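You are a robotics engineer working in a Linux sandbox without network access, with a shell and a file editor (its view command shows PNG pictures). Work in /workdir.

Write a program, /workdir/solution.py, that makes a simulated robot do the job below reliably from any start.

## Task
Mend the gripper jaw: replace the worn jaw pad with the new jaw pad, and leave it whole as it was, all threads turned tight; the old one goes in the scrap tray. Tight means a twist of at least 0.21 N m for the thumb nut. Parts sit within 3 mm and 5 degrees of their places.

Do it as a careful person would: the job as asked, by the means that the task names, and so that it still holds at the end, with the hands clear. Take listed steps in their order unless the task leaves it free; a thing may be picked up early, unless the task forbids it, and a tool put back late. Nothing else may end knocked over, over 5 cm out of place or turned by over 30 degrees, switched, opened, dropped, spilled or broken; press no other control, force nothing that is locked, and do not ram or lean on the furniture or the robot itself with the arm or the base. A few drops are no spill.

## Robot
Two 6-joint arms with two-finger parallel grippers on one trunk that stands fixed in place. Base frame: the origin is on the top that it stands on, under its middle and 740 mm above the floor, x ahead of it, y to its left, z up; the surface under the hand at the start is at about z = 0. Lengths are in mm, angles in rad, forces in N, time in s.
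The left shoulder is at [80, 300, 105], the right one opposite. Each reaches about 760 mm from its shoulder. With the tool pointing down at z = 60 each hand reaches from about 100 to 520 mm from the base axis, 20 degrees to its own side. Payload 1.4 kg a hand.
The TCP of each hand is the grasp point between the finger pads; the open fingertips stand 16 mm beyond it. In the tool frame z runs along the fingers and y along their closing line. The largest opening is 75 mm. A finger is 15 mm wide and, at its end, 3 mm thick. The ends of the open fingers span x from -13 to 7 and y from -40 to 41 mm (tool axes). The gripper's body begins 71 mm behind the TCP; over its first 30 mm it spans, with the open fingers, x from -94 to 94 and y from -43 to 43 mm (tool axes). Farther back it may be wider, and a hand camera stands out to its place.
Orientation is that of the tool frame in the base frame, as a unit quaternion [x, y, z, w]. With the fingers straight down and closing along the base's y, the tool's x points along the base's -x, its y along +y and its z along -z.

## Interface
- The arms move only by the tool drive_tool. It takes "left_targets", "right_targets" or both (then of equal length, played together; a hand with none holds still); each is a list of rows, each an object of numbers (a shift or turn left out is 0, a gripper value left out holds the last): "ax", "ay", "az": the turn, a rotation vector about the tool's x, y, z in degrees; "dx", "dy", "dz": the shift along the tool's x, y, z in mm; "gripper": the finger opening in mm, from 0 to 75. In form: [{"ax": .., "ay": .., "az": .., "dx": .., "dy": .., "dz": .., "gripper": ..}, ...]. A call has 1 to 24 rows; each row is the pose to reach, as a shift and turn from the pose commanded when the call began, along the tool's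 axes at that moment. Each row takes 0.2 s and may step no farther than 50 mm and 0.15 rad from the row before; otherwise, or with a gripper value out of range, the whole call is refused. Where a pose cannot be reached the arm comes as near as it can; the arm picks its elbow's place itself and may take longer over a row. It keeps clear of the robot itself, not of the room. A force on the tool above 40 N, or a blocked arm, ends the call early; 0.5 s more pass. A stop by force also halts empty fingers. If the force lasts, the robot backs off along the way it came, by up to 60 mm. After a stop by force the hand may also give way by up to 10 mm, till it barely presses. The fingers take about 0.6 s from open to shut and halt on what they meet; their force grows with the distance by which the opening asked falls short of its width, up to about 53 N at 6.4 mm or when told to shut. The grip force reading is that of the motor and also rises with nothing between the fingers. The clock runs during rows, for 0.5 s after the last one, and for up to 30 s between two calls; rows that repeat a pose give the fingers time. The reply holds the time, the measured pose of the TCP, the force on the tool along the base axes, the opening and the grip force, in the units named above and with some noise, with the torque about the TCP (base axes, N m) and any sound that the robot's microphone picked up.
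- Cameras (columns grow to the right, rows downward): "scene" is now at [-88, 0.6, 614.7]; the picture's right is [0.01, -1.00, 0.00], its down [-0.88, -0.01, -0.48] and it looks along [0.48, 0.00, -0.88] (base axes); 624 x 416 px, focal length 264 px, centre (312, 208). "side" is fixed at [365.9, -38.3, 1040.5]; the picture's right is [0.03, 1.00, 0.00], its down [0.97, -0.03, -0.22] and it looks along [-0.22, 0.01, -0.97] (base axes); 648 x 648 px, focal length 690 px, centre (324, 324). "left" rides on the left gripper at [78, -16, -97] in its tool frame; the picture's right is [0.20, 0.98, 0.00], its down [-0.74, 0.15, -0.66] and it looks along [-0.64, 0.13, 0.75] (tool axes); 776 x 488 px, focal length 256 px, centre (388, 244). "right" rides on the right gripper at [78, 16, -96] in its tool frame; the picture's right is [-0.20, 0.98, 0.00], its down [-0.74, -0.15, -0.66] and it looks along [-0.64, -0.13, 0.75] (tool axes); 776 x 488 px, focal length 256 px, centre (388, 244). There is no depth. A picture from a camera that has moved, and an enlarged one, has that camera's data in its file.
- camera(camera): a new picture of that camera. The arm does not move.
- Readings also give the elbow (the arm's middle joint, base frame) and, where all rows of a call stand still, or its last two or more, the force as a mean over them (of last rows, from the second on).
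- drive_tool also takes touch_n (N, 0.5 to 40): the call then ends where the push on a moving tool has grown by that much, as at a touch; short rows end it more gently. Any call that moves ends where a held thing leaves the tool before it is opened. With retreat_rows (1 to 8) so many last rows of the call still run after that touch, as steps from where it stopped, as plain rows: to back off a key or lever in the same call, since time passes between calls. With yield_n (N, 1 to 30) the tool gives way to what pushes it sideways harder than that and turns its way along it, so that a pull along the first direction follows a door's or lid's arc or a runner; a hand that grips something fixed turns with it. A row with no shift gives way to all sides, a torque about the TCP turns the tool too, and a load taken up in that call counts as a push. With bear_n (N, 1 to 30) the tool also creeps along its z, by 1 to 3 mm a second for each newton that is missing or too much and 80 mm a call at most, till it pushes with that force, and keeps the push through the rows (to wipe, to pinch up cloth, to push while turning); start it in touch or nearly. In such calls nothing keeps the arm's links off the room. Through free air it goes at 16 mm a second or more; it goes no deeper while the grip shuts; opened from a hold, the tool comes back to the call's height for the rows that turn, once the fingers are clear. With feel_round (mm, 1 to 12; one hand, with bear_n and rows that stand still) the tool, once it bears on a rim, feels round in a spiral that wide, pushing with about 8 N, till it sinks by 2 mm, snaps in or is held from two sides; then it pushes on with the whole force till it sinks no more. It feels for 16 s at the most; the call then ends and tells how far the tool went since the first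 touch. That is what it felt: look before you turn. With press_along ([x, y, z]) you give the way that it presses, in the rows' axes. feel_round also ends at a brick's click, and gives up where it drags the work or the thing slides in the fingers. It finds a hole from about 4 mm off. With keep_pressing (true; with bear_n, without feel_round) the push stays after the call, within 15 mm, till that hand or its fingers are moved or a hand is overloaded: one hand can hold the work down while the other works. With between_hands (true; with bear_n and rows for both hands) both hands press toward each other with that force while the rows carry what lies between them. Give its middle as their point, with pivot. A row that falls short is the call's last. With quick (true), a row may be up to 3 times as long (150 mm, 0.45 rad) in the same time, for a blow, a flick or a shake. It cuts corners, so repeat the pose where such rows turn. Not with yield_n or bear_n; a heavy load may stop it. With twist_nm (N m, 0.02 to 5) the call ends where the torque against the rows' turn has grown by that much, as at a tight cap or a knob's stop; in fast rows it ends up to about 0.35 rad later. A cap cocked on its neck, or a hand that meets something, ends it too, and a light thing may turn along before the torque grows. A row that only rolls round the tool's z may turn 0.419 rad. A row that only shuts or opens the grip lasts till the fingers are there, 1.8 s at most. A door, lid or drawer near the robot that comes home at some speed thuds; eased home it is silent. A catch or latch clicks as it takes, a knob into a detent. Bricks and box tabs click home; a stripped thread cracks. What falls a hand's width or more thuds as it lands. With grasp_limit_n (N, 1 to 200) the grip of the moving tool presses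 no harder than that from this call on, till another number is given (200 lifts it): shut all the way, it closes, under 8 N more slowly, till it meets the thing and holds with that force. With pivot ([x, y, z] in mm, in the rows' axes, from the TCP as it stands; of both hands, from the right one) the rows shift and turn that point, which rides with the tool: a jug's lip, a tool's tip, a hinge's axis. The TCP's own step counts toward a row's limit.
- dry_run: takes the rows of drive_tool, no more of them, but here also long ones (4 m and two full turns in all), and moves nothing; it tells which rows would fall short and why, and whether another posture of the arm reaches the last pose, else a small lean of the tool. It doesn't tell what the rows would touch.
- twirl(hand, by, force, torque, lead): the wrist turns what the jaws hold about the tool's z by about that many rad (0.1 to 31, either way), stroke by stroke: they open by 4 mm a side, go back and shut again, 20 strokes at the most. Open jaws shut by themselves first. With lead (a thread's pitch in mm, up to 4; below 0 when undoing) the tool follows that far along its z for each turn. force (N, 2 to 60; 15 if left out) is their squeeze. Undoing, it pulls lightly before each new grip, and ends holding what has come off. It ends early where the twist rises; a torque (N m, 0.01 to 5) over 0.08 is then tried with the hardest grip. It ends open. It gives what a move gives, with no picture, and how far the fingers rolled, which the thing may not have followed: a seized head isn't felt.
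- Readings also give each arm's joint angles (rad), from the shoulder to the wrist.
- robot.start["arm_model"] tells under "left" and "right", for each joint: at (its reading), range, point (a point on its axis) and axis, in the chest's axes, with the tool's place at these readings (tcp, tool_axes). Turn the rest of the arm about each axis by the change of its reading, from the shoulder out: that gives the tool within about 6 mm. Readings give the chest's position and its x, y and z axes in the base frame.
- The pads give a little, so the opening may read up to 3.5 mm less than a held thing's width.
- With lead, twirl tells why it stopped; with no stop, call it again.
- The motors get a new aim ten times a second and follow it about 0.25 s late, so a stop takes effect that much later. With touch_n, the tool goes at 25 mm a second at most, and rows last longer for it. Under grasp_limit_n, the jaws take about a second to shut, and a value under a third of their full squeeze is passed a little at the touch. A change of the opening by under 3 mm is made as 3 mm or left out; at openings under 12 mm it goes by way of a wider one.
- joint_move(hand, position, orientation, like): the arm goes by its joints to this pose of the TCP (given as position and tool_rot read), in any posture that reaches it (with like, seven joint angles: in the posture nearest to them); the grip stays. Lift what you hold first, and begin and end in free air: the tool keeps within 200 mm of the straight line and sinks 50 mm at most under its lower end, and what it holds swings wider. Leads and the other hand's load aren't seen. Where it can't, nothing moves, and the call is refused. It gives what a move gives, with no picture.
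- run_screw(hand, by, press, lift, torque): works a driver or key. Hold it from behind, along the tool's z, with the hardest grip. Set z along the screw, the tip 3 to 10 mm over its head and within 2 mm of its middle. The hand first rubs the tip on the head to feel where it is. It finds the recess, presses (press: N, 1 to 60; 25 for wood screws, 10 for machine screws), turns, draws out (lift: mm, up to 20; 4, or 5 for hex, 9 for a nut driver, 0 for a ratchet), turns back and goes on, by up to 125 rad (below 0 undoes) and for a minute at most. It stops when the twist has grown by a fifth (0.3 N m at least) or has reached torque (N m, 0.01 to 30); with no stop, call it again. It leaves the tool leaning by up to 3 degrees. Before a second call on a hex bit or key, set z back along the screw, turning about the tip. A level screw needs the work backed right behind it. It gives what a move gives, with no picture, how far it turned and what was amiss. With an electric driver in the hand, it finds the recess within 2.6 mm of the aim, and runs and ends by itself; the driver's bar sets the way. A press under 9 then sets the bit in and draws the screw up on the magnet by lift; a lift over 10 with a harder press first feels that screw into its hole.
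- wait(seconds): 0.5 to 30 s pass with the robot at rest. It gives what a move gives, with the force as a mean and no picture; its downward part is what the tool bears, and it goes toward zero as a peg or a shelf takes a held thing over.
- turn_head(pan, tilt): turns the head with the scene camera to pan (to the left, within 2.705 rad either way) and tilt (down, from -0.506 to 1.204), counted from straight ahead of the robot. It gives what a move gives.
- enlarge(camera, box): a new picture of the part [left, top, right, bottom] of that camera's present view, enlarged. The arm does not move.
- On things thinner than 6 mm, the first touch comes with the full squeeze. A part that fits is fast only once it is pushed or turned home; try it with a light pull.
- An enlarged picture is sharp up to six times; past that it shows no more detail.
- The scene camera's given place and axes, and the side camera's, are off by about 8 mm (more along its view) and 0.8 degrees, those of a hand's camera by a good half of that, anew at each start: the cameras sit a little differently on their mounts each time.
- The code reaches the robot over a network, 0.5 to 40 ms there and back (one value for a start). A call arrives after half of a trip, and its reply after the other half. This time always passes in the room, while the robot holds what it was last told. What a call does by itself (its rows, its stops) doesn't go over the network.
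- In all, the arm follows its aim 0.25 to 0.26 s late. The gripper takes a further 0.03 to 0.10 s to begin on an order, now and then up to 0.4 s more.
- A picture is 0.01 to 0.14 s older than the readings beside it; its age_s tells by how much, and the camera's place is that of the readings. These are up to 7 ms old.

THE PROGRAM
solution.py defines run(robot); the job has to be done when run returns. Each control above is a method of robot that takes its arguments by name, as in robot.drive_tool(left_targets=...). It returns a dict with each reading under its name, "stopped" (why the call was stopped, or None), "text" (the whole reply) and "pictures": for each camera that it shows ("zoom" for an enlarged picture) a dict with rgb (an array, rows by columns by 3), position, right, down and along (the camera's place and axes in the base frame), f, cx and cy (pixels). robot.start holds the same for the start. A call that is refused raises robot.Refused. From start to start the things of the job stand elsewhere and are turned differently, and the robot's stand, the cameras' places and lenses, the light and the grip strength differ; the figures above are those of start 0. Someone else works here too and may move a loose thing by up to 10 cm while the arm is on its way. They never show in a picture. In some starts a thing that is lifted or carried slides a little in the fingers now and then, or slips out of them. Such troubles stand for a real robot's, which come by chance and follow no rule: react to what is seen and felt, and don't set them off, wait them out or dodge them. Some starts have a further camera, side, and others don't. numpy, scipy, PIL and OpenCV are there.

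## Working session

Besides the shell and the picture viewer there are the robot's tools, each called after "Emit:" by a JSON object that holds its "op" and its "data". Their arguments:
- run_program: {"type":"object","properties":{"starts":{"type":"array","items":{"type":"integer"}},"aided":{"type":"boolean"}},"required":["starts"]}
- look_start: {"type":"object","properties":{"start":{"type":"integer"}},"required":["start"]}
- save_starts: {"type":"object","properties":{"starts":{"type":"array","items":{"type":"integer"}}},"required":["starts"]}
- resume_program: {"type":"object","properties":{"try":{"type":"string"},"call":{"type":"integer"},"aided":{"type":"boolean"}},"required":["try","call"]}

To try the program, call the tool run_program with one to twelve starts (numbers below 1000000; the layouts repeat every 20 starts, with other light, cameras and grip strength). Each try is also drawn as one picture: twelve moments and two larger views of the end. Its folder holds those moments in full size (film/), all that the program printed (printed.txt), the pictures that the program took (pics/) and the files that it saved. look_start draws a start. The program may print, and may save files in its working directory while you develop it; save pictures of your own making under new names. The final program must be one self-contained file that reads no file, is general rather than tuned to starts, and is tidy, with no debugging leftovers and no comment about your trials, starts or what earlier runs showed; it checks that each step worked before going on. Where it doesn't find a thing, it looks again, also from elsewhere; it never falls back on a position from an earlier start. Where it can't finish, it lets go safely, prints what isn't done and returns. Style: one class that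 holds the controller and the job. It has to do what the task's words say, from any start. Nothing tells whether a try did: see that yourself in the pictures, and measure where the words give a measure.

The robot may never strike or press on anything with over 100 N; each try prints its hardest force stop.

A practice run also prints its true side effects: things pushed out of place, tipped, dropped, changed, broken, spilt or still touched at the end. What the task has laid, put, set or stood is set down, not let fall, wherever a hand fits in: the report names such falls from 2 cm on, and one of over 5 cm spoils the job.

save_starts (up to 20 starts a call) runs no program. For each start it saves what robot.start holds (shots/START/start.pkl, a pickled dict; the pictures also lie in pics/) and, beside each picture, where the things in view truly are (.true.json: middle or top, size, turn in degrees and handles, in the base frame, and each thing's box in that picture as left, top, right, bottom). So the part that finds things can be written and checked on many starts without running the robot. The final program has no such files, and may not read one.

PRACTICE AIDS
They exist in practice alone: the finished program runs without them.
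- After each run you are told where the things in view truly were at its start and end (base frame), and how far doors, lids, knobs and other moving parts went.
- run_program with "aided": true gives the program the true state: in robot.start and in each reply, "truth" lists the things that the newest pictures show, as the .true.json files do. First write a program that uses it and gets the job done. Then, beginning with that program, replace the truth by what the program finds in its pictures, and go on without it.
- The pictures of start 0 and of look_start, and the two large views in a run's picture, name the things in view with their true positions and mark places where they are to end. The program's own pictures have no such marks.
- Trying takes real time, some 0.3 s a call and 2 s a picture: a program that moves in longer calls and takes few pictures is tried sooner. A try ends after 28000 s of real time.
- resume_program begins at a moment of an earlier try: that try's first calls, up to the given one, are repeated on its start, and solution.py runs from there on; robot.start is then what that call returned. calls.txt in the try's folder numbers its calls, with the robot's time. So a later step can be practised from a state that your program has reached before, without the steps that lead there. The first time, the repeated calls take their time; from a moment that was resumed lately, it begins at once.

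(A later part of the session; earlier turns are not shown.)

View /tmp/scenes0.png

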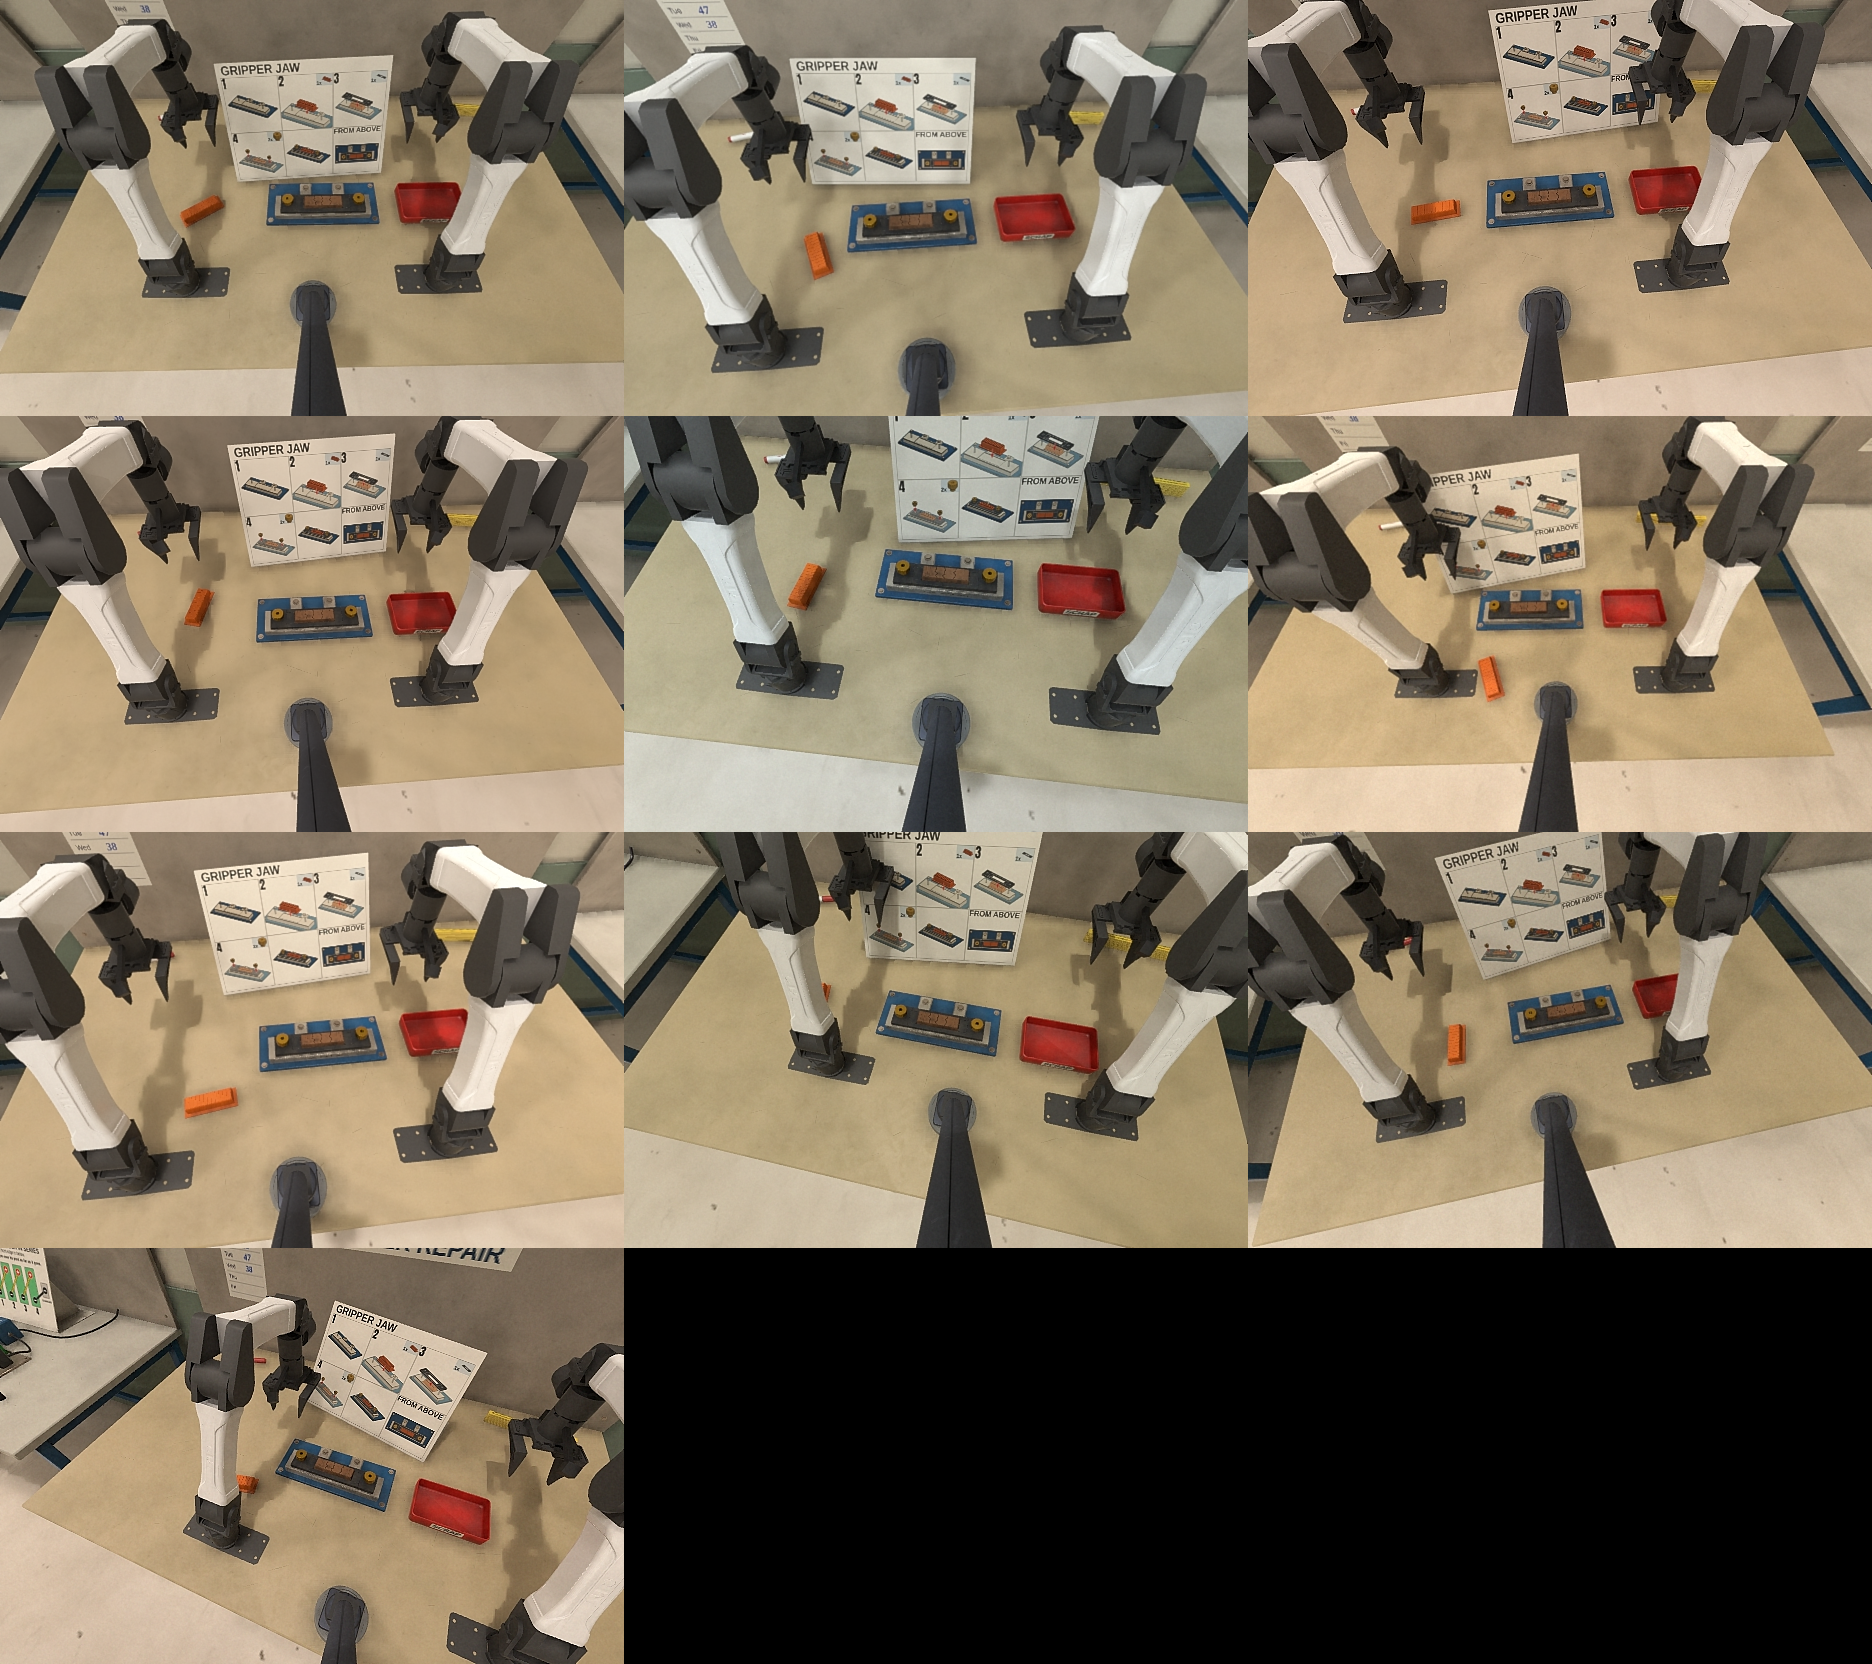

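```bash
cd /workdir; cat > solution.py <<'E'
import numpy as np
from PIL import Image
def run(robot):
    def z(cam, box, name):
        r = robot.enlarge(camera=cam, box=box)
        p = r['pictures']['zoom']
        print(name, p['rgb'].shape, {k: v for k, v in p.items() if k != 'rgb'})
        print(r['text'])
    z('scene', [210, 50, 400, 185], 'leaf')
    z('scene', [215, 72, 305, 132], 'leaf')
    z('scene', [275, 68, 395, 132], 'leaf')
    z('scene', [225, 125, 335, 185], 'leaf')
    z('scene', [262, 170, 384, 235], 'jaw')
    z('side', [220, 360, 430, 470], 'jaw')
    z('side', [495, 360, 595, 440], 'pad')
    z('scene', [170, 185, 235, 235], 'pad')
    z('side', [190, 465, 570, 640], 'leaf')
E
```

```text
(no output)
```

Emit:
{"op": "run_program", "data": {"starts": [0], "aided": true}}

```text
start 0: the program ran to its end; ended at 0 s after 9 calls; force stops 0; side effects: none; picture: runs/002_start0/film.png
truly, at the start (base frame, mm): new jaw pad middle [252.0, 298.0, 13.0], turned -57.0 degrees; clamp frame middle [250.0, -30.0, 38.0], turned -90.0 degrees; thumb nut middle [250.0, 60.0, 55.0], turned -90.0 degrees; thumb nut middle [250.0, -120.0, 55.0], turned -90.0 degrees; worn jaw pad middle [250.0, -30.0, 42.0], turned -90.0 degrees; jaw scrap top [260.0, -320.0, 4.0], turned -90.0 degrees; scrap tray middle [260.0, -320.0, 18.0], turned -90.0 degrees; marker pen middle [620.0, 440.0, 9.0], turned -75.0 degrees; leaflet middle [455.0, 8.0, 133.0], turned -86.0 degrees; folding rule middle [620.0, -510.0, 17.0], turned -97.0 degrees
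truly, at the end (base frame, mm): new jaw pad middle [252.0, 298.0, 13.0], turned -57.0 degrees; clamp frame middle [250.0, -30.0, 38.0], turned -90.0 degrees; thumb nut middle [250.0, 60.0, 55.0], turned -90.0 degrees; thumb nut middle [250.0, -120.0, 55.0], turned -90.0 degrees; worn jaw pad middle [250.0, -30.0, 42.0], turned -90.0 degrees; jaw scrap top [260.0, -320.0, 4.0], turned -90.0 degrees; scrap tray middle [260.0, -320.0, 18.0], turned -90.0 degrees; marker pen middle [620.0, 440.0, 9.0], turned -75.0 degrees; leaflet middle [455.0, 8.0, 133.0], turned -86.0 degrees; folding rule middle [620.0, -510.0, 17.0], turned -97.0 degrees
 0.03}
3.08 times; it has an f, cx and cy of its own
leaf (416, 624, 3) {'position': array([-8.800e+01,  6.000e-01,  6.147e+02]), 'right': array([ 0.0094, -1.    ,  0.    ]), 'down': array([-0.8769, -0.0082, -0.4806]), 'along': array([ 0.4805,  0.0045, -0.877 ]), 'f': 1828.1, 'cx': 672.5, 'cy': 942.9, 'age_s': 0.04}
6.93 times; it has an f, cx and cy of its own
leaf (416, 624, 3) {'position': array([-8.800e+01,  6.000e-01,  6.147e+02]), 'right': array([ 0.0094, -1.    ,  0.    ]), 'down': array([-0.8769, -0.0082, -0.4806]), 'along': array([ 0.4805,  0.0045, -0.877 ]), 'f': 1371.0, 'cx': 192.4, 'cy': 769.6, 'age_s': 0.017}
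5.20 times; it has an f, cx and cy of its own
leaf (416, 624, 3) {'position': array([-8.800e+01,  6.000e-01,  6.147e+02]), 'right': array([ 0.0094, -1.    ,  0.    ]), 'down': array([-0.8769, -0.0082, -0.4806]), 'along': array([ 0.4805,  0.0045, -0.877 ]), 'f': 1495.7, 'cx': 493.5, 'cy': 508.7, 'age_s': 0.027}
5.67 times; it has an f, cx and cy of its own
jaw (416, 624, 3) {'position': array([-8.800e+01,  6.000e-01,  6.147e+02]), 'right': array([ 0.0094, -1.    ,  0.    ]), 'down': array([-0.8769, -0.0082, -0.4806]), 'along': array([ 0.4805,  0.0045, -0.877 ]), 'f': 1348.6, 'cx': 255.7, 'cy': 236.1, 'age_s': 0.037}
5.11 times; it has an f, cx and cy of its own
jaw (648, 648, 3) {'position': array([ 365.9,  -38.3, 1040.5]), 'right': array([0.0279, 0.9996, 0.    ]), 'down': array([ 0.974 , -0.0272, -0.2249]), 'along': array([-0.2248,  0.0063, -0.9744]), 'f': 2128.3, 'cx': 320.9, 'cy': 43.2, 'age_s': 0.106}
3.09 times; it has an f, cx and cy of its own
pad (648, 648, 3) {'position': array([ 365.9,  -38.3, 1040.5]), 'right': array([0.0279, 0.9996, 0.    ]), 'down': array([ 0.974 , -0.0272, -0.2249]), 'along': array([-0.2248,  0.0063, -0.9744]), 'f': 4469.4, 'cx': -1108.1, 'cy': -168.5, 'age_s': 0.049}
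6.48 times; it has an f, cx and cy of its own
pad (416, 624, 3) {'position': array([-8.800e+01,  6.000e-01,  6.147e+02]), 'right': array([ 0.0094, -1.    ,  0.    ]), 'down': array([-0.8769, -0.0082, -0.4806]), 'along': array([ 0.4805,  0.0045, -0.877 ]), 'f': 2193.7, 'cx': 1223.0, 'cy': 191.4, 'age_s': 0.02}
8.32 times; it has an f, cx and cy of its own
leaf (648, 648, 3) {'position': array([ 365.9,  -38.3, 1040.5]), 'right': array([0.0279, 0.9996, 0.    ]), 'down': array([ 0.974 , -0.0272, -0.2249]), 'along': array([-0.2248,  0.0063, -0.9744]), 'f': 1176.2, 'cx': 228.5, 'cy': 95.5, 'age_s': 0.089}
1.71 times; it has an f, cx and cy of its own
```

```bash
cd /workdir; ls -R runs/002_start0; cat runs/002_start0/calls.txt; python3 -c "
from PIL import Image
import glob
fs=sorted(glob.glob('runs/002_start0/pics/*zoom*.png'))
print(fs)
ims=[Image.open(f) for f in fs]
W=Image.new('RGB',(1248,832))
for j in range(4): W.paste(ims[j],((j%2)*624,(j//2)*416))
W.save('/tmp/a.png')
W=Image.new('RGB',(1296,1064))
W.paste(ims[4],(0,0));W.paste(ims[7],(648,0));W.paste(ims[5],(0,416));W.paste(ims[6],(648,416))
W.save('/tmp/b.png')
"
```

```text
runs/002_start0:
calls.txt
film
film.png
pics
printed.txt
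solution.py

runs/002_start0/film:
00_0s.png
01_0s.png
02_0s.png
03_0s.png
04_0s.png
05_0s.png
06_0s.png
07_0s.png
08_0s.png
09_0s.png
10_0s.png
11_0s.png

runs/002_start0/pics:
000_left.json
000_left.png
000_right.json
000_right.png
000_scene.json
000_scene.png
000_side.json
000_side.png
001_zoom.json
001_zoom.png
002_zoom.json
002_zoom.png
003_zoom.json
003_zoom.png
004_zoom.json
004_zoom.png
005_zoom.json
005_zoom.png
006_zoom.json
006_zoom.png
007_zoom.json
007_zoom.png
008_zoom.json
008_zoom.png
009_zoom.json
009_zoom.png
1 0.1 s enlarge
2 0.1 s enlarge
3 0.1 s enlarge
4 0.1 s enlarge
5 0.1 s enlarge
6 0.1 s enlarge
7 0.1 s enlarge
8 0.1 s enlarge
9 0.1 s enlarge
['runs/002_start0/pics/001_zoom.png', 'runs/002_start0/pics/002_zoom.png', 'runs/002_start0/pics/003_zoom.png', 'runs/002_start0/pics/004_zoom.png', 'runs/002_start0/pics/005_zoom.png', 'runs/002_start0/pics/006_zoom.png', 'runs/002_start0/pics/007_zoom.png', 'runs/002_start0/pics/008_zoom.png', 'runs/002_start0/pics/009_zoom.png']
```

View /tmp/a.png

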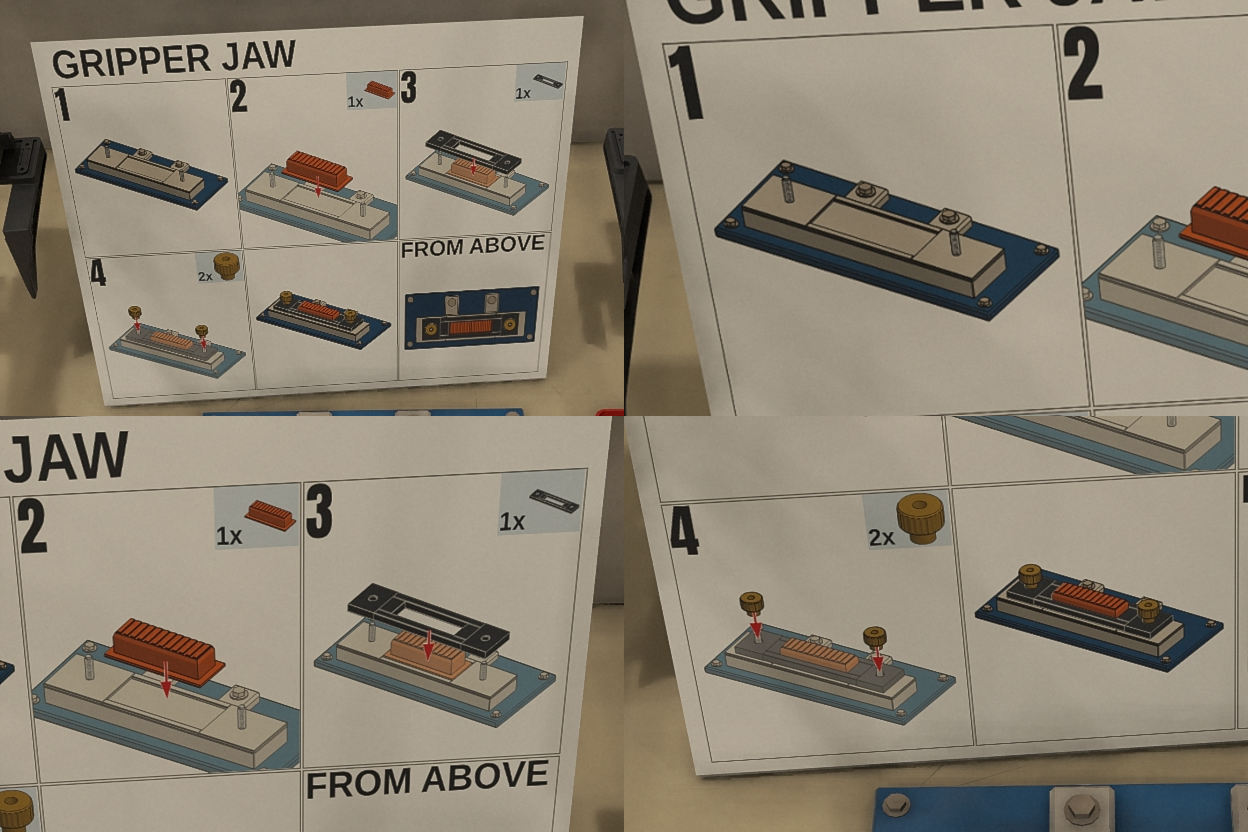

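View /tmp/b.png

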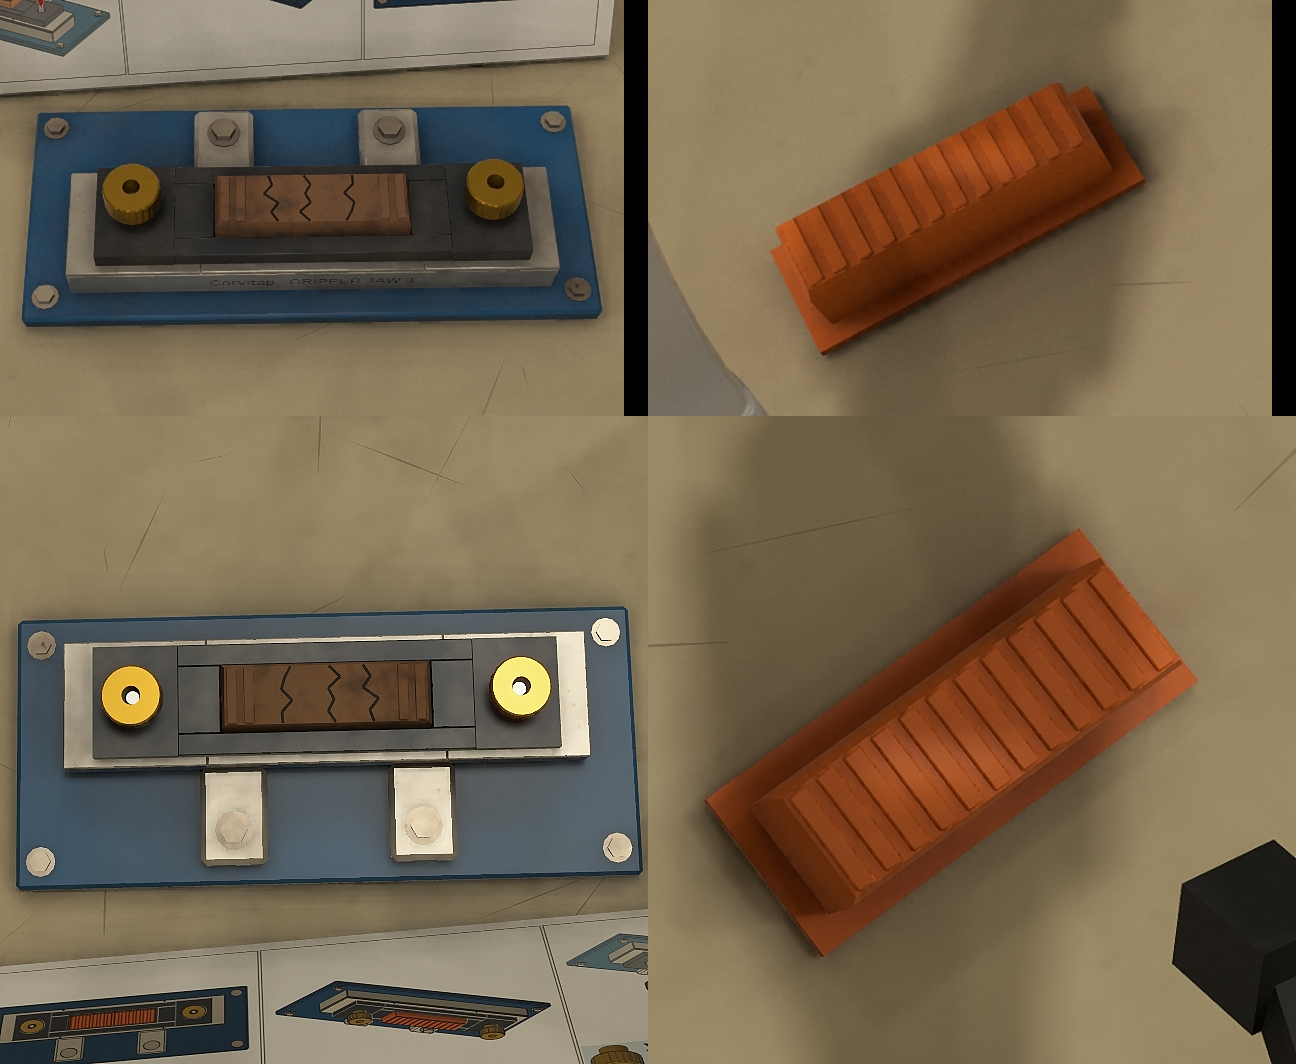

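```bash
cd /workdir; mkdir -p dev; cat > dev/base0.py <<'E'
import numpy as np, pickle, time, os
from scipy.spatial.transform import Rotation as Rot
np.set_printoptions(precision=2, suppress=True, linewidth=170)
def down(yaw):
    """tool down; camera side (tool x) points to azimuth yaw (deg)"""
    c, s = np.cos(np.radians(yaw)), np.sin(np.radians(yaw))
    return np.array([[c, s, 0], [s, -c, 0], [0, 0, -1.]])
class Dev:
    def __init__(self, robot):
        self.r = robot; self.last = robot.start; self.log = []; self.n = 0
    def call(self, name, **kw):
        t = time.time()
        r = getattr(self.r, name)(**kw); self.n += 1
        if 'left_position' in r: self.last = r
        self.log.append((name, kw, dict(r), dict(self.last, pictures=None)))
        self.dt = time.time() - t
        return r
    def pose(self, h):
        return np.array(self.last[h + '_position']), Rot.from_quat(self.last[h + '_tool_rot']).as_matrix()
    def rel(self, h, d, w=(0, 0, 0), grip=None, step=30, hold=0, **kw):
        p, R = self.pose(h)
        d = R.T @ np.array(d, float); w = R.T @ np.array(w, float)
        n = int(max(1, np.ceil(np.linalg.norm(d) / step), np.ceil(np.linalg.norm(w) / 0.13)))
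        rows = []
        for i in list(range(1, n + 1)) + [n] * hold:
            a = np.degrees(w) * i / n; s = d * i / n
            row = dict(dx=s[0], dy=s[1], dz=s[2], ax=a[0], ay=a[1], az=a[2])
            if grip is not None: row['gripper'] = grip
            rows.append({k: float(v) for k, v in row.items()})
        return self.call('drive_tool', **{h + '_targets': rows}, **kw)
    def go(self, h, pos, R, **kw):
        p, R0 = self.pose(h)
        r = self.rel(h, np.array(pos) - p, Rot.from_matrix(R @ R0.T).as_rotvec(), **kw)
        p, R0 = self.pose(h)
        print(self.n, 'go', h, np.array(pos, float), 'err', p - pos, np.degrees(Rot.from_matrix(R0 @ R.T).as_rotvec()), 'F', r[h + '_force'], r['stopped'], 't', r['t'], '%.1fs' % self.dt)
        return r
    def save(self):
        pickle.dump((dict(self.r.start), self.log), open('log.pkl', 'wb'))
E
cat > dev/e1.py <<'E'
def run(robot):
    d = Dev(robot)
    print(os.getcwd(), os.path.exists('/workdir/dev'))
    r = d.go('left', [300, 250, 150], down(135))
    print(r['text']); print(r.keys(), r['pictures'].keys())
    for i in range(2): d.go('left', [250, 110, 150], down(90))
    d.call('camera', camera='left')
    for i in range(3): d.go('left', [250, 60, 110], down(90))
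    r = d.call('camera', camera='left'); print(r['text'], r.keys())
    d.call('enlarge', camera='left', box=[250, 100, 550, 290])
    d.call('camera', camera='scene')
    for ax in range(3):
        for s in [1, 1, 1, 1, 1, -1, -1, -1, -1, -1, -1, -1, -1, 1, 1, 1]:
            p0, R0 = d.pose('left')
            v = np.zeros(3); v[ax] = s
            r = d.rel('left', v)
            p, R = d.pose('left')
            print(ax, s, p - p0, p, np.degrees(Rot.from_matrix(R @ R0.T).as_rotvec()), r['left_force'], '%.1f' % d.dt)
    for i in range(2): d.go('left', [250, -30, 110], down(90))
    d.call('camera', camera='left')
    d.call('camera', camera='scene')
    for i in range(2): d.go('left', [250, 0, 150], down(150))
    d.call('camera', camera='left')
    for i in range(2): d.go('left', [200, -30, 100], down(180))
    d.call('camera', camera='left')
    for g in (50, 25, 0):
        r = d.rel('left', [0, 0, 0], grip=g); print(r['left_gripper_width'], r['left_finger_force'])
        d.call('camera', camera='left')
    d.save()
E
cat dev/base0.py dev/e1.py > solution.py
```

```text
(no output)
```

Emit:
{"op": "run_program", "data": {"starts": [0], "aided": true}}

```text
start 0: the program ran to its end; ended at 51 s after 74 calls; force stops 0; side effects: none; picture: runs/003_start0/film.png
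truly, at the start (base frame, mm): new jaw pad middle [252.0, 298.0, 13.0], turned -57.0 degrees; clamp frame middle [250.0, -30.0, 38.0], turned -90.0 degrees; thumb nut middle [250.0, 60.0, 55.0], turned -90.0 degrees; thumb nut middle [250.0, -120.0, 55.0], turned -90.0 degrees; worn jaw pad middle [250.0, -30.0, 42.0], turned -90.0 degrees; jaw scrap top [260.0, -320.0, 4.0], turned -90.0 degrees; scrap tray middle [260.0, -320.0, 18.0], turned -90.0 degrees; marker pen middle [620.0, 440.0, 9.0], turned -75.0 degrees; leaflet middle [455.0, 8.0, 133.0], turned -86.0 degrees; folding rule middle [620.0, -510.0, 17.0], turned -97.0 degrees
truly, at the end (base frame, mm): new jaw pad middle [252.0, 298.0, 13.0], turned -57.0 degrees; clamp frame middle [250.0, -30.0, 38.0], turned -90.0 degrees; thumb nut middle [250.0, 60.0, 55.0], turned -90.0 degrees; thumb nut middle [250.0, -120.0, 55.0], turned -90.0 degrees; worn jaw pad middle [250.0, -30.0, 42.0], turned -90.0 degrees; jaw scrap top [260.0, -320.0, 4.0], turned -90.0 degrees; scrap tray middle [260.0, -320.0, 18.0], turned -90.0 degrees; leaflet middle [445.0, -12.0, 133.0], turned -84.0 degrees; folding rule middle [620.0, -510.0, 17.0], turned -97.0 degrees
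1 -1.7  0.7] [250.5  58.6 111.2] [-0.24 -0.24 -0.  ] [-2.2, 1.7, -1.1] 0.3
1 -1 [-0.2 -0.9  0.6] [250.3  57.7 111.8] [-0.08  0.08 -0.  ] [-0.3, 1.6, -0.4] 0.3
1 -1 [ 0.  -0.1 -0.6] [250.3  57.6 111.2] [ 0.08 -0.08  0.  ] [-1.0, 1.5, 0.0] 0.3
1 -1 [ 0.5 -1.   0.4] [250.8  56.6 111.6] [-0.08 -0.08 -0.  ] [-0.2, 1.0, -0.4] 0.3
1 1 [0. 0. 0.] [250.8  56.6 111.6] [0. 0. 0.] [-0.7, 0.5, -0.4] 0.3
1 1 [0.4 0.4 0. ] [251.2  57.  111.6] [-0.    0.    0.16] [-0.9, 1.1, -0.9] 0.3
1 1 [0.5 0.2 0.1] [251.7  57.2 111.7] [0. 0. 0.] [-0.4, -1.6, 0.8] 0.3
2 1 [-0.5 -0.2  0.9] [251.2  57.  112.6] [-0.    0.16 -0.  ] [-0.4, 1.8, -0.6] 0.4
2 1 [0.8 0.5 0. ] [252.   57.5 112.6] [-0.08 -0.08  0.08] [-2.0, 3.6, -1.8] 0.3
2 1 [-0.6  1.   0.4] [251.4  58.5 113. ] [0.24 0.08 0.  ] [-3.3, 3.6, -3.0] 0.3
2 1 [-1.1 -1.   1. ] [250.3  57.5 114. ] [ 0.08  0.08 -0.24] [-2.5, 4.1, -3.2] 0.3
2 1 [ 0.5 -0.4  0.3] [250.8  57.1 114.3] [-0.16 -0.16 -0.  ] [-0.3, 0.2, -1.6] 0.3
2 -1 [ 1.3 -0.2  0.4] [252.1  56.9 114.7] [-0.24 -0.08  0.16] [2.9, -4.3, 1.2] 0.3
2 -1 [-0.9 -0.5  0. ] [251.2  56.4 114.7] [ 0.   -0.   -0.16] [-0.9, 1.0, 0.4] 0.3
2 -1 [ 0.2  0.2 -0.1] [251.4  56.6 114.6] [-0.    0.    0.16] [0.6, -0.4, 0.5] 0.3
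2 -1 [-0.7  0.9 -2.5] [250.7  57.5 112.1] [0.32 0.16 0.  ] [0.4, -1.1, 0.7] 0.5
2 -1 [ 0.5  0.3 -0.2] [251.2  57.8 111.9] [-0.08 -0.08 -0.  ] [1.1, -0.8, 0.3] 0.3
2 -1 [-0.3 -0.6 -0.5] [250.9  57.2 111.4] [ 0.   -0.   -0.16] [0.8, -0.7, 1.0] 0.3
2 -1 [ 0.1  0.2 -0.5] [251.   57.4 110.9] [-0.    0.    0.16] [0.5, -0.7, -0.3] 0.3
2 -1 [-0.2  0.3 -1.4] [250.8  57.7 109.5] [0.08 0.08 0.  ] [-0.4, 2.7, 0.1] 0.3
2 1 [-0.1  0.1  0.1] [250.7  57.8 109.6] [0. 0. 0.] [-0.7, -0.1, 0.8] 0.3
2 1 [-0.4  0.   0.2] [250.3  57.8 109.8] [ 0.08  0.08 -0.16] [-2.0, 1.4, -0.3] 0.3
2 1 [-0.2  0.2  0.1] [250.1  58.  109.9] [-0.08 -0.08 -0.  ] [-0.9, 1.8, -1.9] 0.3
59 go left [250. -30. 110.] err [1.8 2.8 4.3] [-0.49 -0.32  0.16] F [-2.2, 6.4, -2.7] None t 42.5 0.7s
60 go left [250. -30. 110.] err [ 0.9 -1.  -0.3] [ 0.16 -0.   -0.16] F [0.4, 0.1, -1.2] None t 43.2 0.3s
63 go left [250.   0. 150.] err [-1.6 -2.4 -4.5] [ 0.    0.   -0.38] F [4.9, -8.6, 3.7] None t 45.6 0.9s
64 go left [250.   0. 150.] err [-1.7 -2.1 -5. ] [ 0.14  0.08 -0.49] F [1.5, -1.6, 0.5] None t 46.3 0.3s
66 go left [200. -30. 100.] err [0.7 0.4 0.1] [0.23 0.11 0.34] F [1.6, -2.6, 1.5] None t 47.9 0.6s
67 go left [200. -30. 100.] err [ 0.   0.3 -0.7] [0.34 0.23 0.34] F [-0.9, 3.2, -1.0] None t 48.6 0.3s
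50.1 0.1
24.9 0.1
0.0 40.3
```

```bash
cd /workdir; head -70 runs/003_start0/printed.txt | cut -c1-220; ls runs/003_start0 runs/003_start0/pics
```

```text
/workdir/runs/003_start0 True
1 go left [300. 250. 150.] err [ 2.4 -0.4 -0.4] [ 0.02 -0.26  0.33] F [2.0, -1.0, 1.1] None t 2.0 0.8s
t: 2.0
left_position: [302.4, 249.6, 149.6]
left_tool_rot: [0.38, 0.925, 0.001, 0.002]
left_force: [2.0, -1.0, 1.1]
left_moment: [-0.06, -0.01, 0.05]
left_gripper_width: 75.0
left_finger_force: 0.1
left_joint angles: [0.29, 0.049, 0.0, 1.677, 1.41, 1.571, -0.489]
left_elbow: [92.0, 291.1, 368.9]
right_position: [398.3, -296.6, 119.2]
right_tool_rot: [-0.001, 1.0, 0.003, -0.017]
right_force: [-0.1, 0.2, 0.2]
right_moment: [0.02, -0.03, 0.03]
right_gripper_width: 75.0
right_finger_force: 0.1
right_joint angles: [0.007, 0.466, 0.0, 1.278, 1.431, 1.566, 0.005]
right_elbow: [197.9, -299.1, 341.0]
left joints allow a turn about the tool's z of: [1.571, -2.793]
chest position: [-0.1, 0.0, 104.9]
chest axes: [[1.0, 0.0, 0.0], [0.0, 1.0, 0.0], [0.0, 0.0, 1.0]]
head pan, tilt: [0.009, 1.07]
dict_keys(['stopped', 'text', 't', 'left_position', 'left_tool_rot', 'left_force', 'left_moment', 'left_gripper_width', 'left_finger_force', 'left_joint angles', 'left_elbow', 'right_position', 'right_tool_rot', 'right_f
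2 go left [250. 110. 150.] err [-4.1  1.6 -0.3] [-0.41  0.08  0.  ] F [0.9, 1.3, -1.3] None t 3.9 0.7s
3 go left [250. 110. 150.] err [-0.3 -0.4  0.3] [ 0.08  0.24 -0.16] F [-3.1, 3.7, -4.5] None t 4.6 0.3s
5 go left [250.  60. 110.] err [-1.   2.4 -1. ] [ 0.41  0.41 -0.16] F [-1.4, 3.1, -0.7] None t 5.8 0.4s
6 go left [250.  60. 110.] err [ 1.   0.1 -0.6] [ 0.08 -0.08 -0.16] F [-1.9, 3.8, -1.3] None t 6.5 0.4s
7 go left [250.  60. 110.] err [ 0.3 -0.6  0.4] [-0.   -0.16 -0.32] F [0.3, 0.2, -0.4] None t 7.2 0.3s
taken dict_keys(['stopped', 'text', 'taken', 'truth', 'pictures'])
0 1 [ 1.5 -0.3  0.6] [251.8  59.1 111. ] [-0.24  0.08  0.65] [-3.1, 5.0, -2.7] 0.3
0 1 [ 0.9 -1.5  1.7] [252.7  57.6 112.7] [-0.16 -0.32 -0.16] [-0.7, 1.7, -0.2] 0.3
0 1 [ 0.5 -0.4  0.3] [253.2  57.2 113. ] [0. 0. 0.] [-2.6, 3.6, -2.2] 0.3
0 1 [ 1.2  0.  -0.3] [254.4  57.2 112.7] [0. 0. 0.] [-2.3, 0.4, -0.8] 0.3
0 1 [ 0.7 -0.7 -0.5] [255.1  56.5 112.2] [-0.    0.    0.16] [-1.5, 2.3, -2.0] 0.3
0 -1 [-0.3  0.   0.1] [254.8  56.5 112.3] [ 0.   -0.   -0.16] [-0.1, 0.1, 0.8] 0.3
0 -1 [-0.2 -0.4 -0.3] [254.6  56.1 112. ] [0. 0. 0.] [0.2, -0.8, -0.8] 0.3
0 -1 [-0.2  0.3 -0.2] [254.4  56.4 111.8] [0.08 0.08 0.  ] [0.0, -1.2, 0.0] 0.3
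0 -1 [-1.5  0.9 -0.8] [252.9  57.3 111. ] [ 0.24  0.08 -0.08] [1.2, -0.2, 0.7] 0.4
0 -1 [-0.8  0.5 -0.1] [252.1  57.8 110.9] [0.08 0.08 0.08] [1.8, -1.0, -0.5] 0.3
0 -1 [-1.1 -0.3 -0.2] [251.   57.5 110.7] [0.08 0.08 0.  ] [-1.6, 3.8, -1.6] 0.3
0 -1 [ 0.4 -0.2  0.1] [251.4  57.3 110.8] [-0.08 -0.08 -0.  ] [1.1, 0.3, -0.5] 0.3
0 -1 [-2.3 -1.1  0.1] [249.1  56.2 110.9] [0. 0. 0.] [1.8, -0.6, -0.1] 0.3
0 1 [0.1 1.8 0. ] [249.2  58.  110.9] [0.16 0.16 0.16] [1.6, -1.3, -0.5] 0.3
0 1 [-0.1 -0.4 -0.1] [249.1  57.6 110.8] [-0.08 -0.08 -0.16] [1.4, -1.7, 0.8] 0.3
0 1 [ 0.4 -0.8  0.4] [249.5  56.8 111.2] [-0.08 -0.08 -0.  ] [-0.2, 2.4, -1.2] 0.3
1 1 [ 0.5  0.3 -0.1] [250.   57.1 111.1] [-0.08  0.08  0.16] [-0.3, -0.9, -0.4] 0.5
1 1 [-0.1  1.  -0.5] [249.9  58.1 110.6] [ 0.08 -0.08  0.  ] [1.0, -2.2, 0.5] 0.3
1 1 [0.6 0.4 0.3] [250.5  58.5 110.9] [0. 0. 0.] [1.0, -2.2, 0.4] 0.3
1 1 [ 0.2  2.3 -0.4] [250.7  60.8 110.5] [0.16 0.16 0.  ] [1.1, -1.9, 0.5] 0.3
1 1 [-0.9  0.5 -0.3] [249.8  61.3 110.2] [ 0.    0.   -0.16] [0.8, -2.7, 0.4] 0.4
1 -1 [-0.3  0.7 -0.3] [249.5  62.  109.9] [0.16 0.16 0.16] [0.8, -1.7, 0.2] 0.3
1 -1 [-0.2 -0.2  0. ] [249.3  61.8 109.9] [-0.    0.   -0.16] [-0.4, 1.0, -1.4] 0.3
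1 -1 [-0.7 -1.  -0.2] [248.6  60.8 109.7] [-0.08 -0.08 -0.16] [-1.0, 3.3, -1.9] 0.3
1 -1 [ 0.8 -0.5  0.8] [249.4  60.3 110.5] [-0.08 -0.08  0.16] [-1.5, 2.5, -0.6] 0.4
1 -1 [ 1.1 -1.7  0.7] [250.5  58.6 111.2] [-0.24 -0.24 -0.  ] [-2.2, 1.7, -1.1] 0.3
1 -1 [-0.2 -0.9  0.6] [250.3  57.7 111.8] [-0.08  0.08 -0.  ] [-0.3, 1.6, -0.4] 0.3
1 -1 [ 0.  -0.1 -0.6] [250.3  57.6 111.2] [ 0.08 -0.08  0.  ] [-1.0, 1.5, 0.0] 0.3
1 -1 [ 0.5 -1.   0.4] [250.8  56.6 111.6] [-0.08 -0.08 -0.  ] [-0.2, 1.0, -0.4] 0.3
1 1 [0. 0. 0.] [250.8  56.6 111.6] [0. 0. 0.] [-0.7, 0.5, -0.4] 0.3
1 1 [0.4 0.4 0. ] [251.2  57.  111.6] [-0.    0.    0.16] [-0.9, 1.1, -0.9] 0.3
1 1 [0.5 0.2 0.1] [251.7  57.2 111.7] [0. 0. 0.] [-0.4, -1.6, 0.8] 0.3
2 1 [-0.5 -0.2  0.9] [251.2  57.  112.6] [-0.    0.16 -0.  ] [-0.4, 1.8, -0.6] 0.4
2 1 [0.8 0.5 0. ] [252.   57.5 112.6] [-0.08 -0.08  0.08] [-2.0, 3.6, -1.8] 0.3
2 1 [-0.6  1.   0.4] [251.4  58.5 113. ] [0.24 0.08 0.  ] [-3.3, 3.6, -3.0] 0.3
2 1 [-1.1 -1.   1. ] [250.3  57.5 114. ] [ 0.08  0.08 -0.24] [-2.5, 4.1, -3.2] 0.3
2 1 [ 0.5 -0.4  0.3] [250.8  57.1 114.3] [-0.16 -0.16 -0.  ] [-0.3, 0.2, -1.6] 0.3
2 -1 [ 1.3 -0.2  0.4] [252.1  56.9 114.7] [-0.24 -0.08  0.16] [2.9, -4.3, 1.2] 0.3
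2 -1 [-0.9 -0.5  0. ] [251.2  56.4 114.7] [ 0.   -0.   -0.16] [-0.9, 1.0, 0.4] 0.3
2 -1 [ 0.2  0.2 -0.1] [251.4  56.6 114.6] [-0.    0.    0.16] [0.6, -0.4, 0.5] 0.3
runs/003_start0:
calls.txt
film
film.png
log.pkl
pics
printed.txt
solution.py

runs/003_start0/pics:
000_left.json
000_left.png
000_right.json
000_right.png
000_scene.json
000_scene.png
000_side.json
000_side.png
004_left.json
004_left.png
009_left.json
009_left.png
010_zoom.json
010_zoom.png
011_scene.json
011_scene.png
068_left.json
068_left.png
069_scene.json
069_scene.png
072_left.json
072_left.png
076_left.json
076_left.png
078_left.json
078_left.png
080_left.json
080_left.png
082_left.json
082_left.png
```

View /workdir/runs/003_start0/film.png

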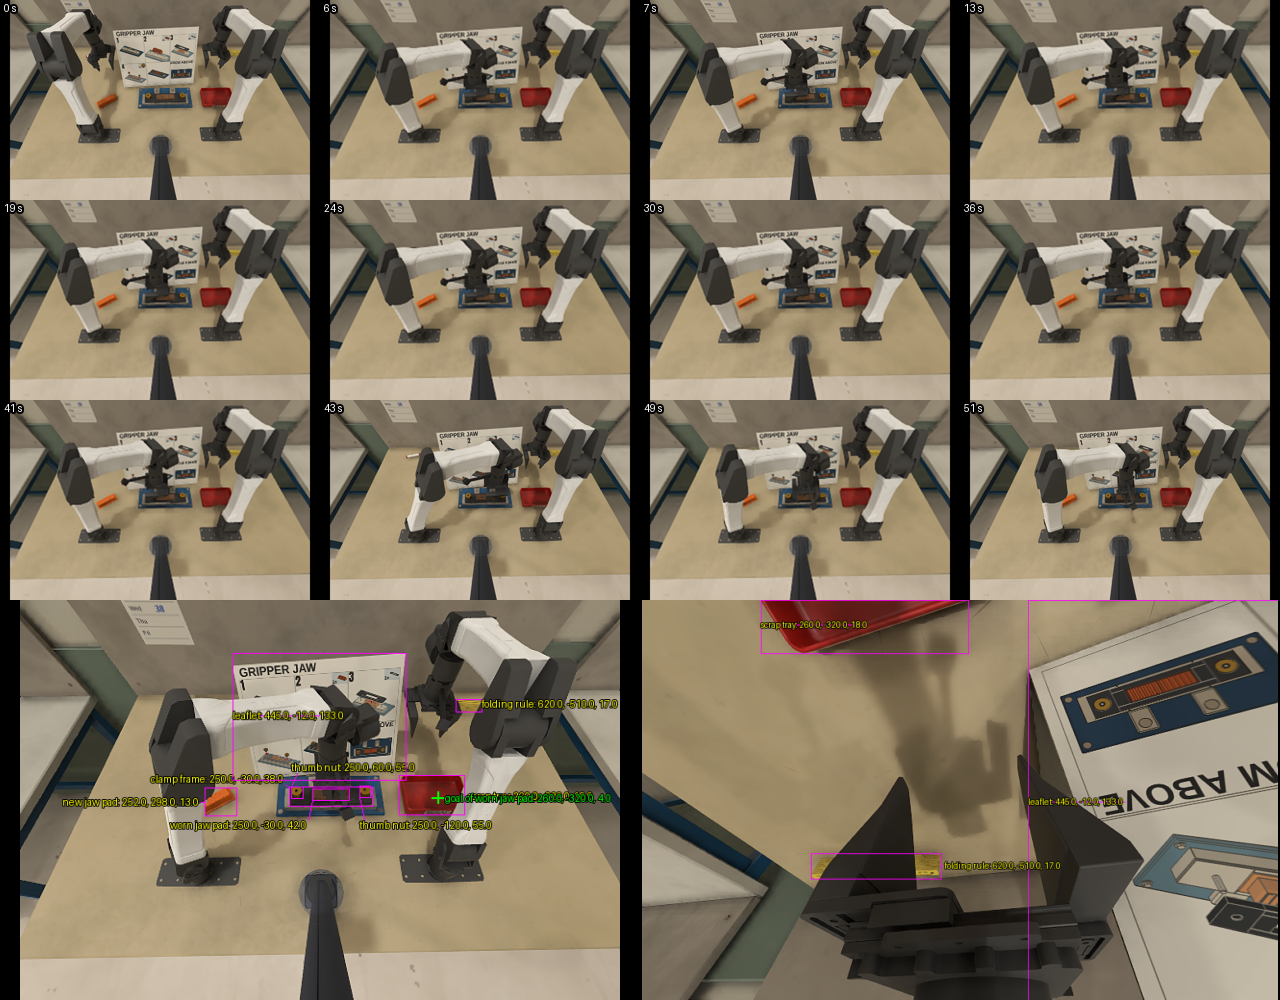

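```bash
cd /workdir; cat > dev/mont.py <<'E'
import sys
from PIL import Image
def mont(fs, out, cols=2, scale=1.0):
    ims=[Image.open(f).convert('RGB') if isinstance(f,str) else Image.fromarray(f) for f in fs]
    if scale!=1: ims=[i.resize((int(i.width*scale),int(i.height*scale)),Image.LANCZOS) for i in ims]
    w=max(i.width for i in ims); h=max(i.height for i in ims)
    W=Image.new('RGB',(w*cols,h*((len(ims)+cols-1)//cols)))
    for j,i in enumerate(ims): W.paste(i,((j%cols)*w,(j//cols)*h))
    W.save(out)
if __name__=='__main__':
    mont(sys.argv[4:], sys.argv[1], int(sys.argv[2]), float(sys.argv[3]))
E
cd runs/003_start0/pics; python3 ../../../dev/mont.py /tmp/a.png 2 1 004_left.png 009_left.png 010_zoom.png 068_left.png 076_left.png 082_left.png
python3 - <<'E'
import pickle
s,log=pickle.load(open('../log.pkl','rb'))
for i,(n,kw,r,last) in enumerate(log):
    t=[x for x in r.get('truth',{}).get('things',[]) if x['name']=='leaflet'] if isinstance(r.get('truth'),dict) else [x for x in r.get('truth',[]) if x['name']=='leaflet']
    if n!='drive_tool' or i<5: print(i,n,[x['centre'] for x in t], list(r['pictures']))
E
```

```text
0 drive_tool [[445.0, -12.0, 133.0]] []
1 drive_tool [[445.0, -12.0, 133.0]] []
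2 drive_tool [[445.0, -12.0, 133.0]] []
3 camera [[445.0, -12.0, 133.0]] ['left']
4 drive_tool [[445.0, -12.0, 133.0]] []
7 camera [[445.0, -12.0, 133.0]] ['left']
8 enlarge [[445.0, -12.0, 133.0]] ['zoom']
9 camera [[445.0, -12.0, 133.0]] ['scene']
60 camera [[445.0, -12.0, 133.0]] ['left']
61 camera [[445.0, -12.0, 133.0]] ['scene']
64 camera [[445.0, -12.0, 133.0]] ['left']
67 camera [[445.0, -12.0, 133.0]] ['left']
69 camera [[445.0, -12.0, 133.0]] ['left']
71 camera [[445.0, -12.0, 133.0]] ['left']
73 camera [[445.0, -12.0, 133.0]] ['left']
```

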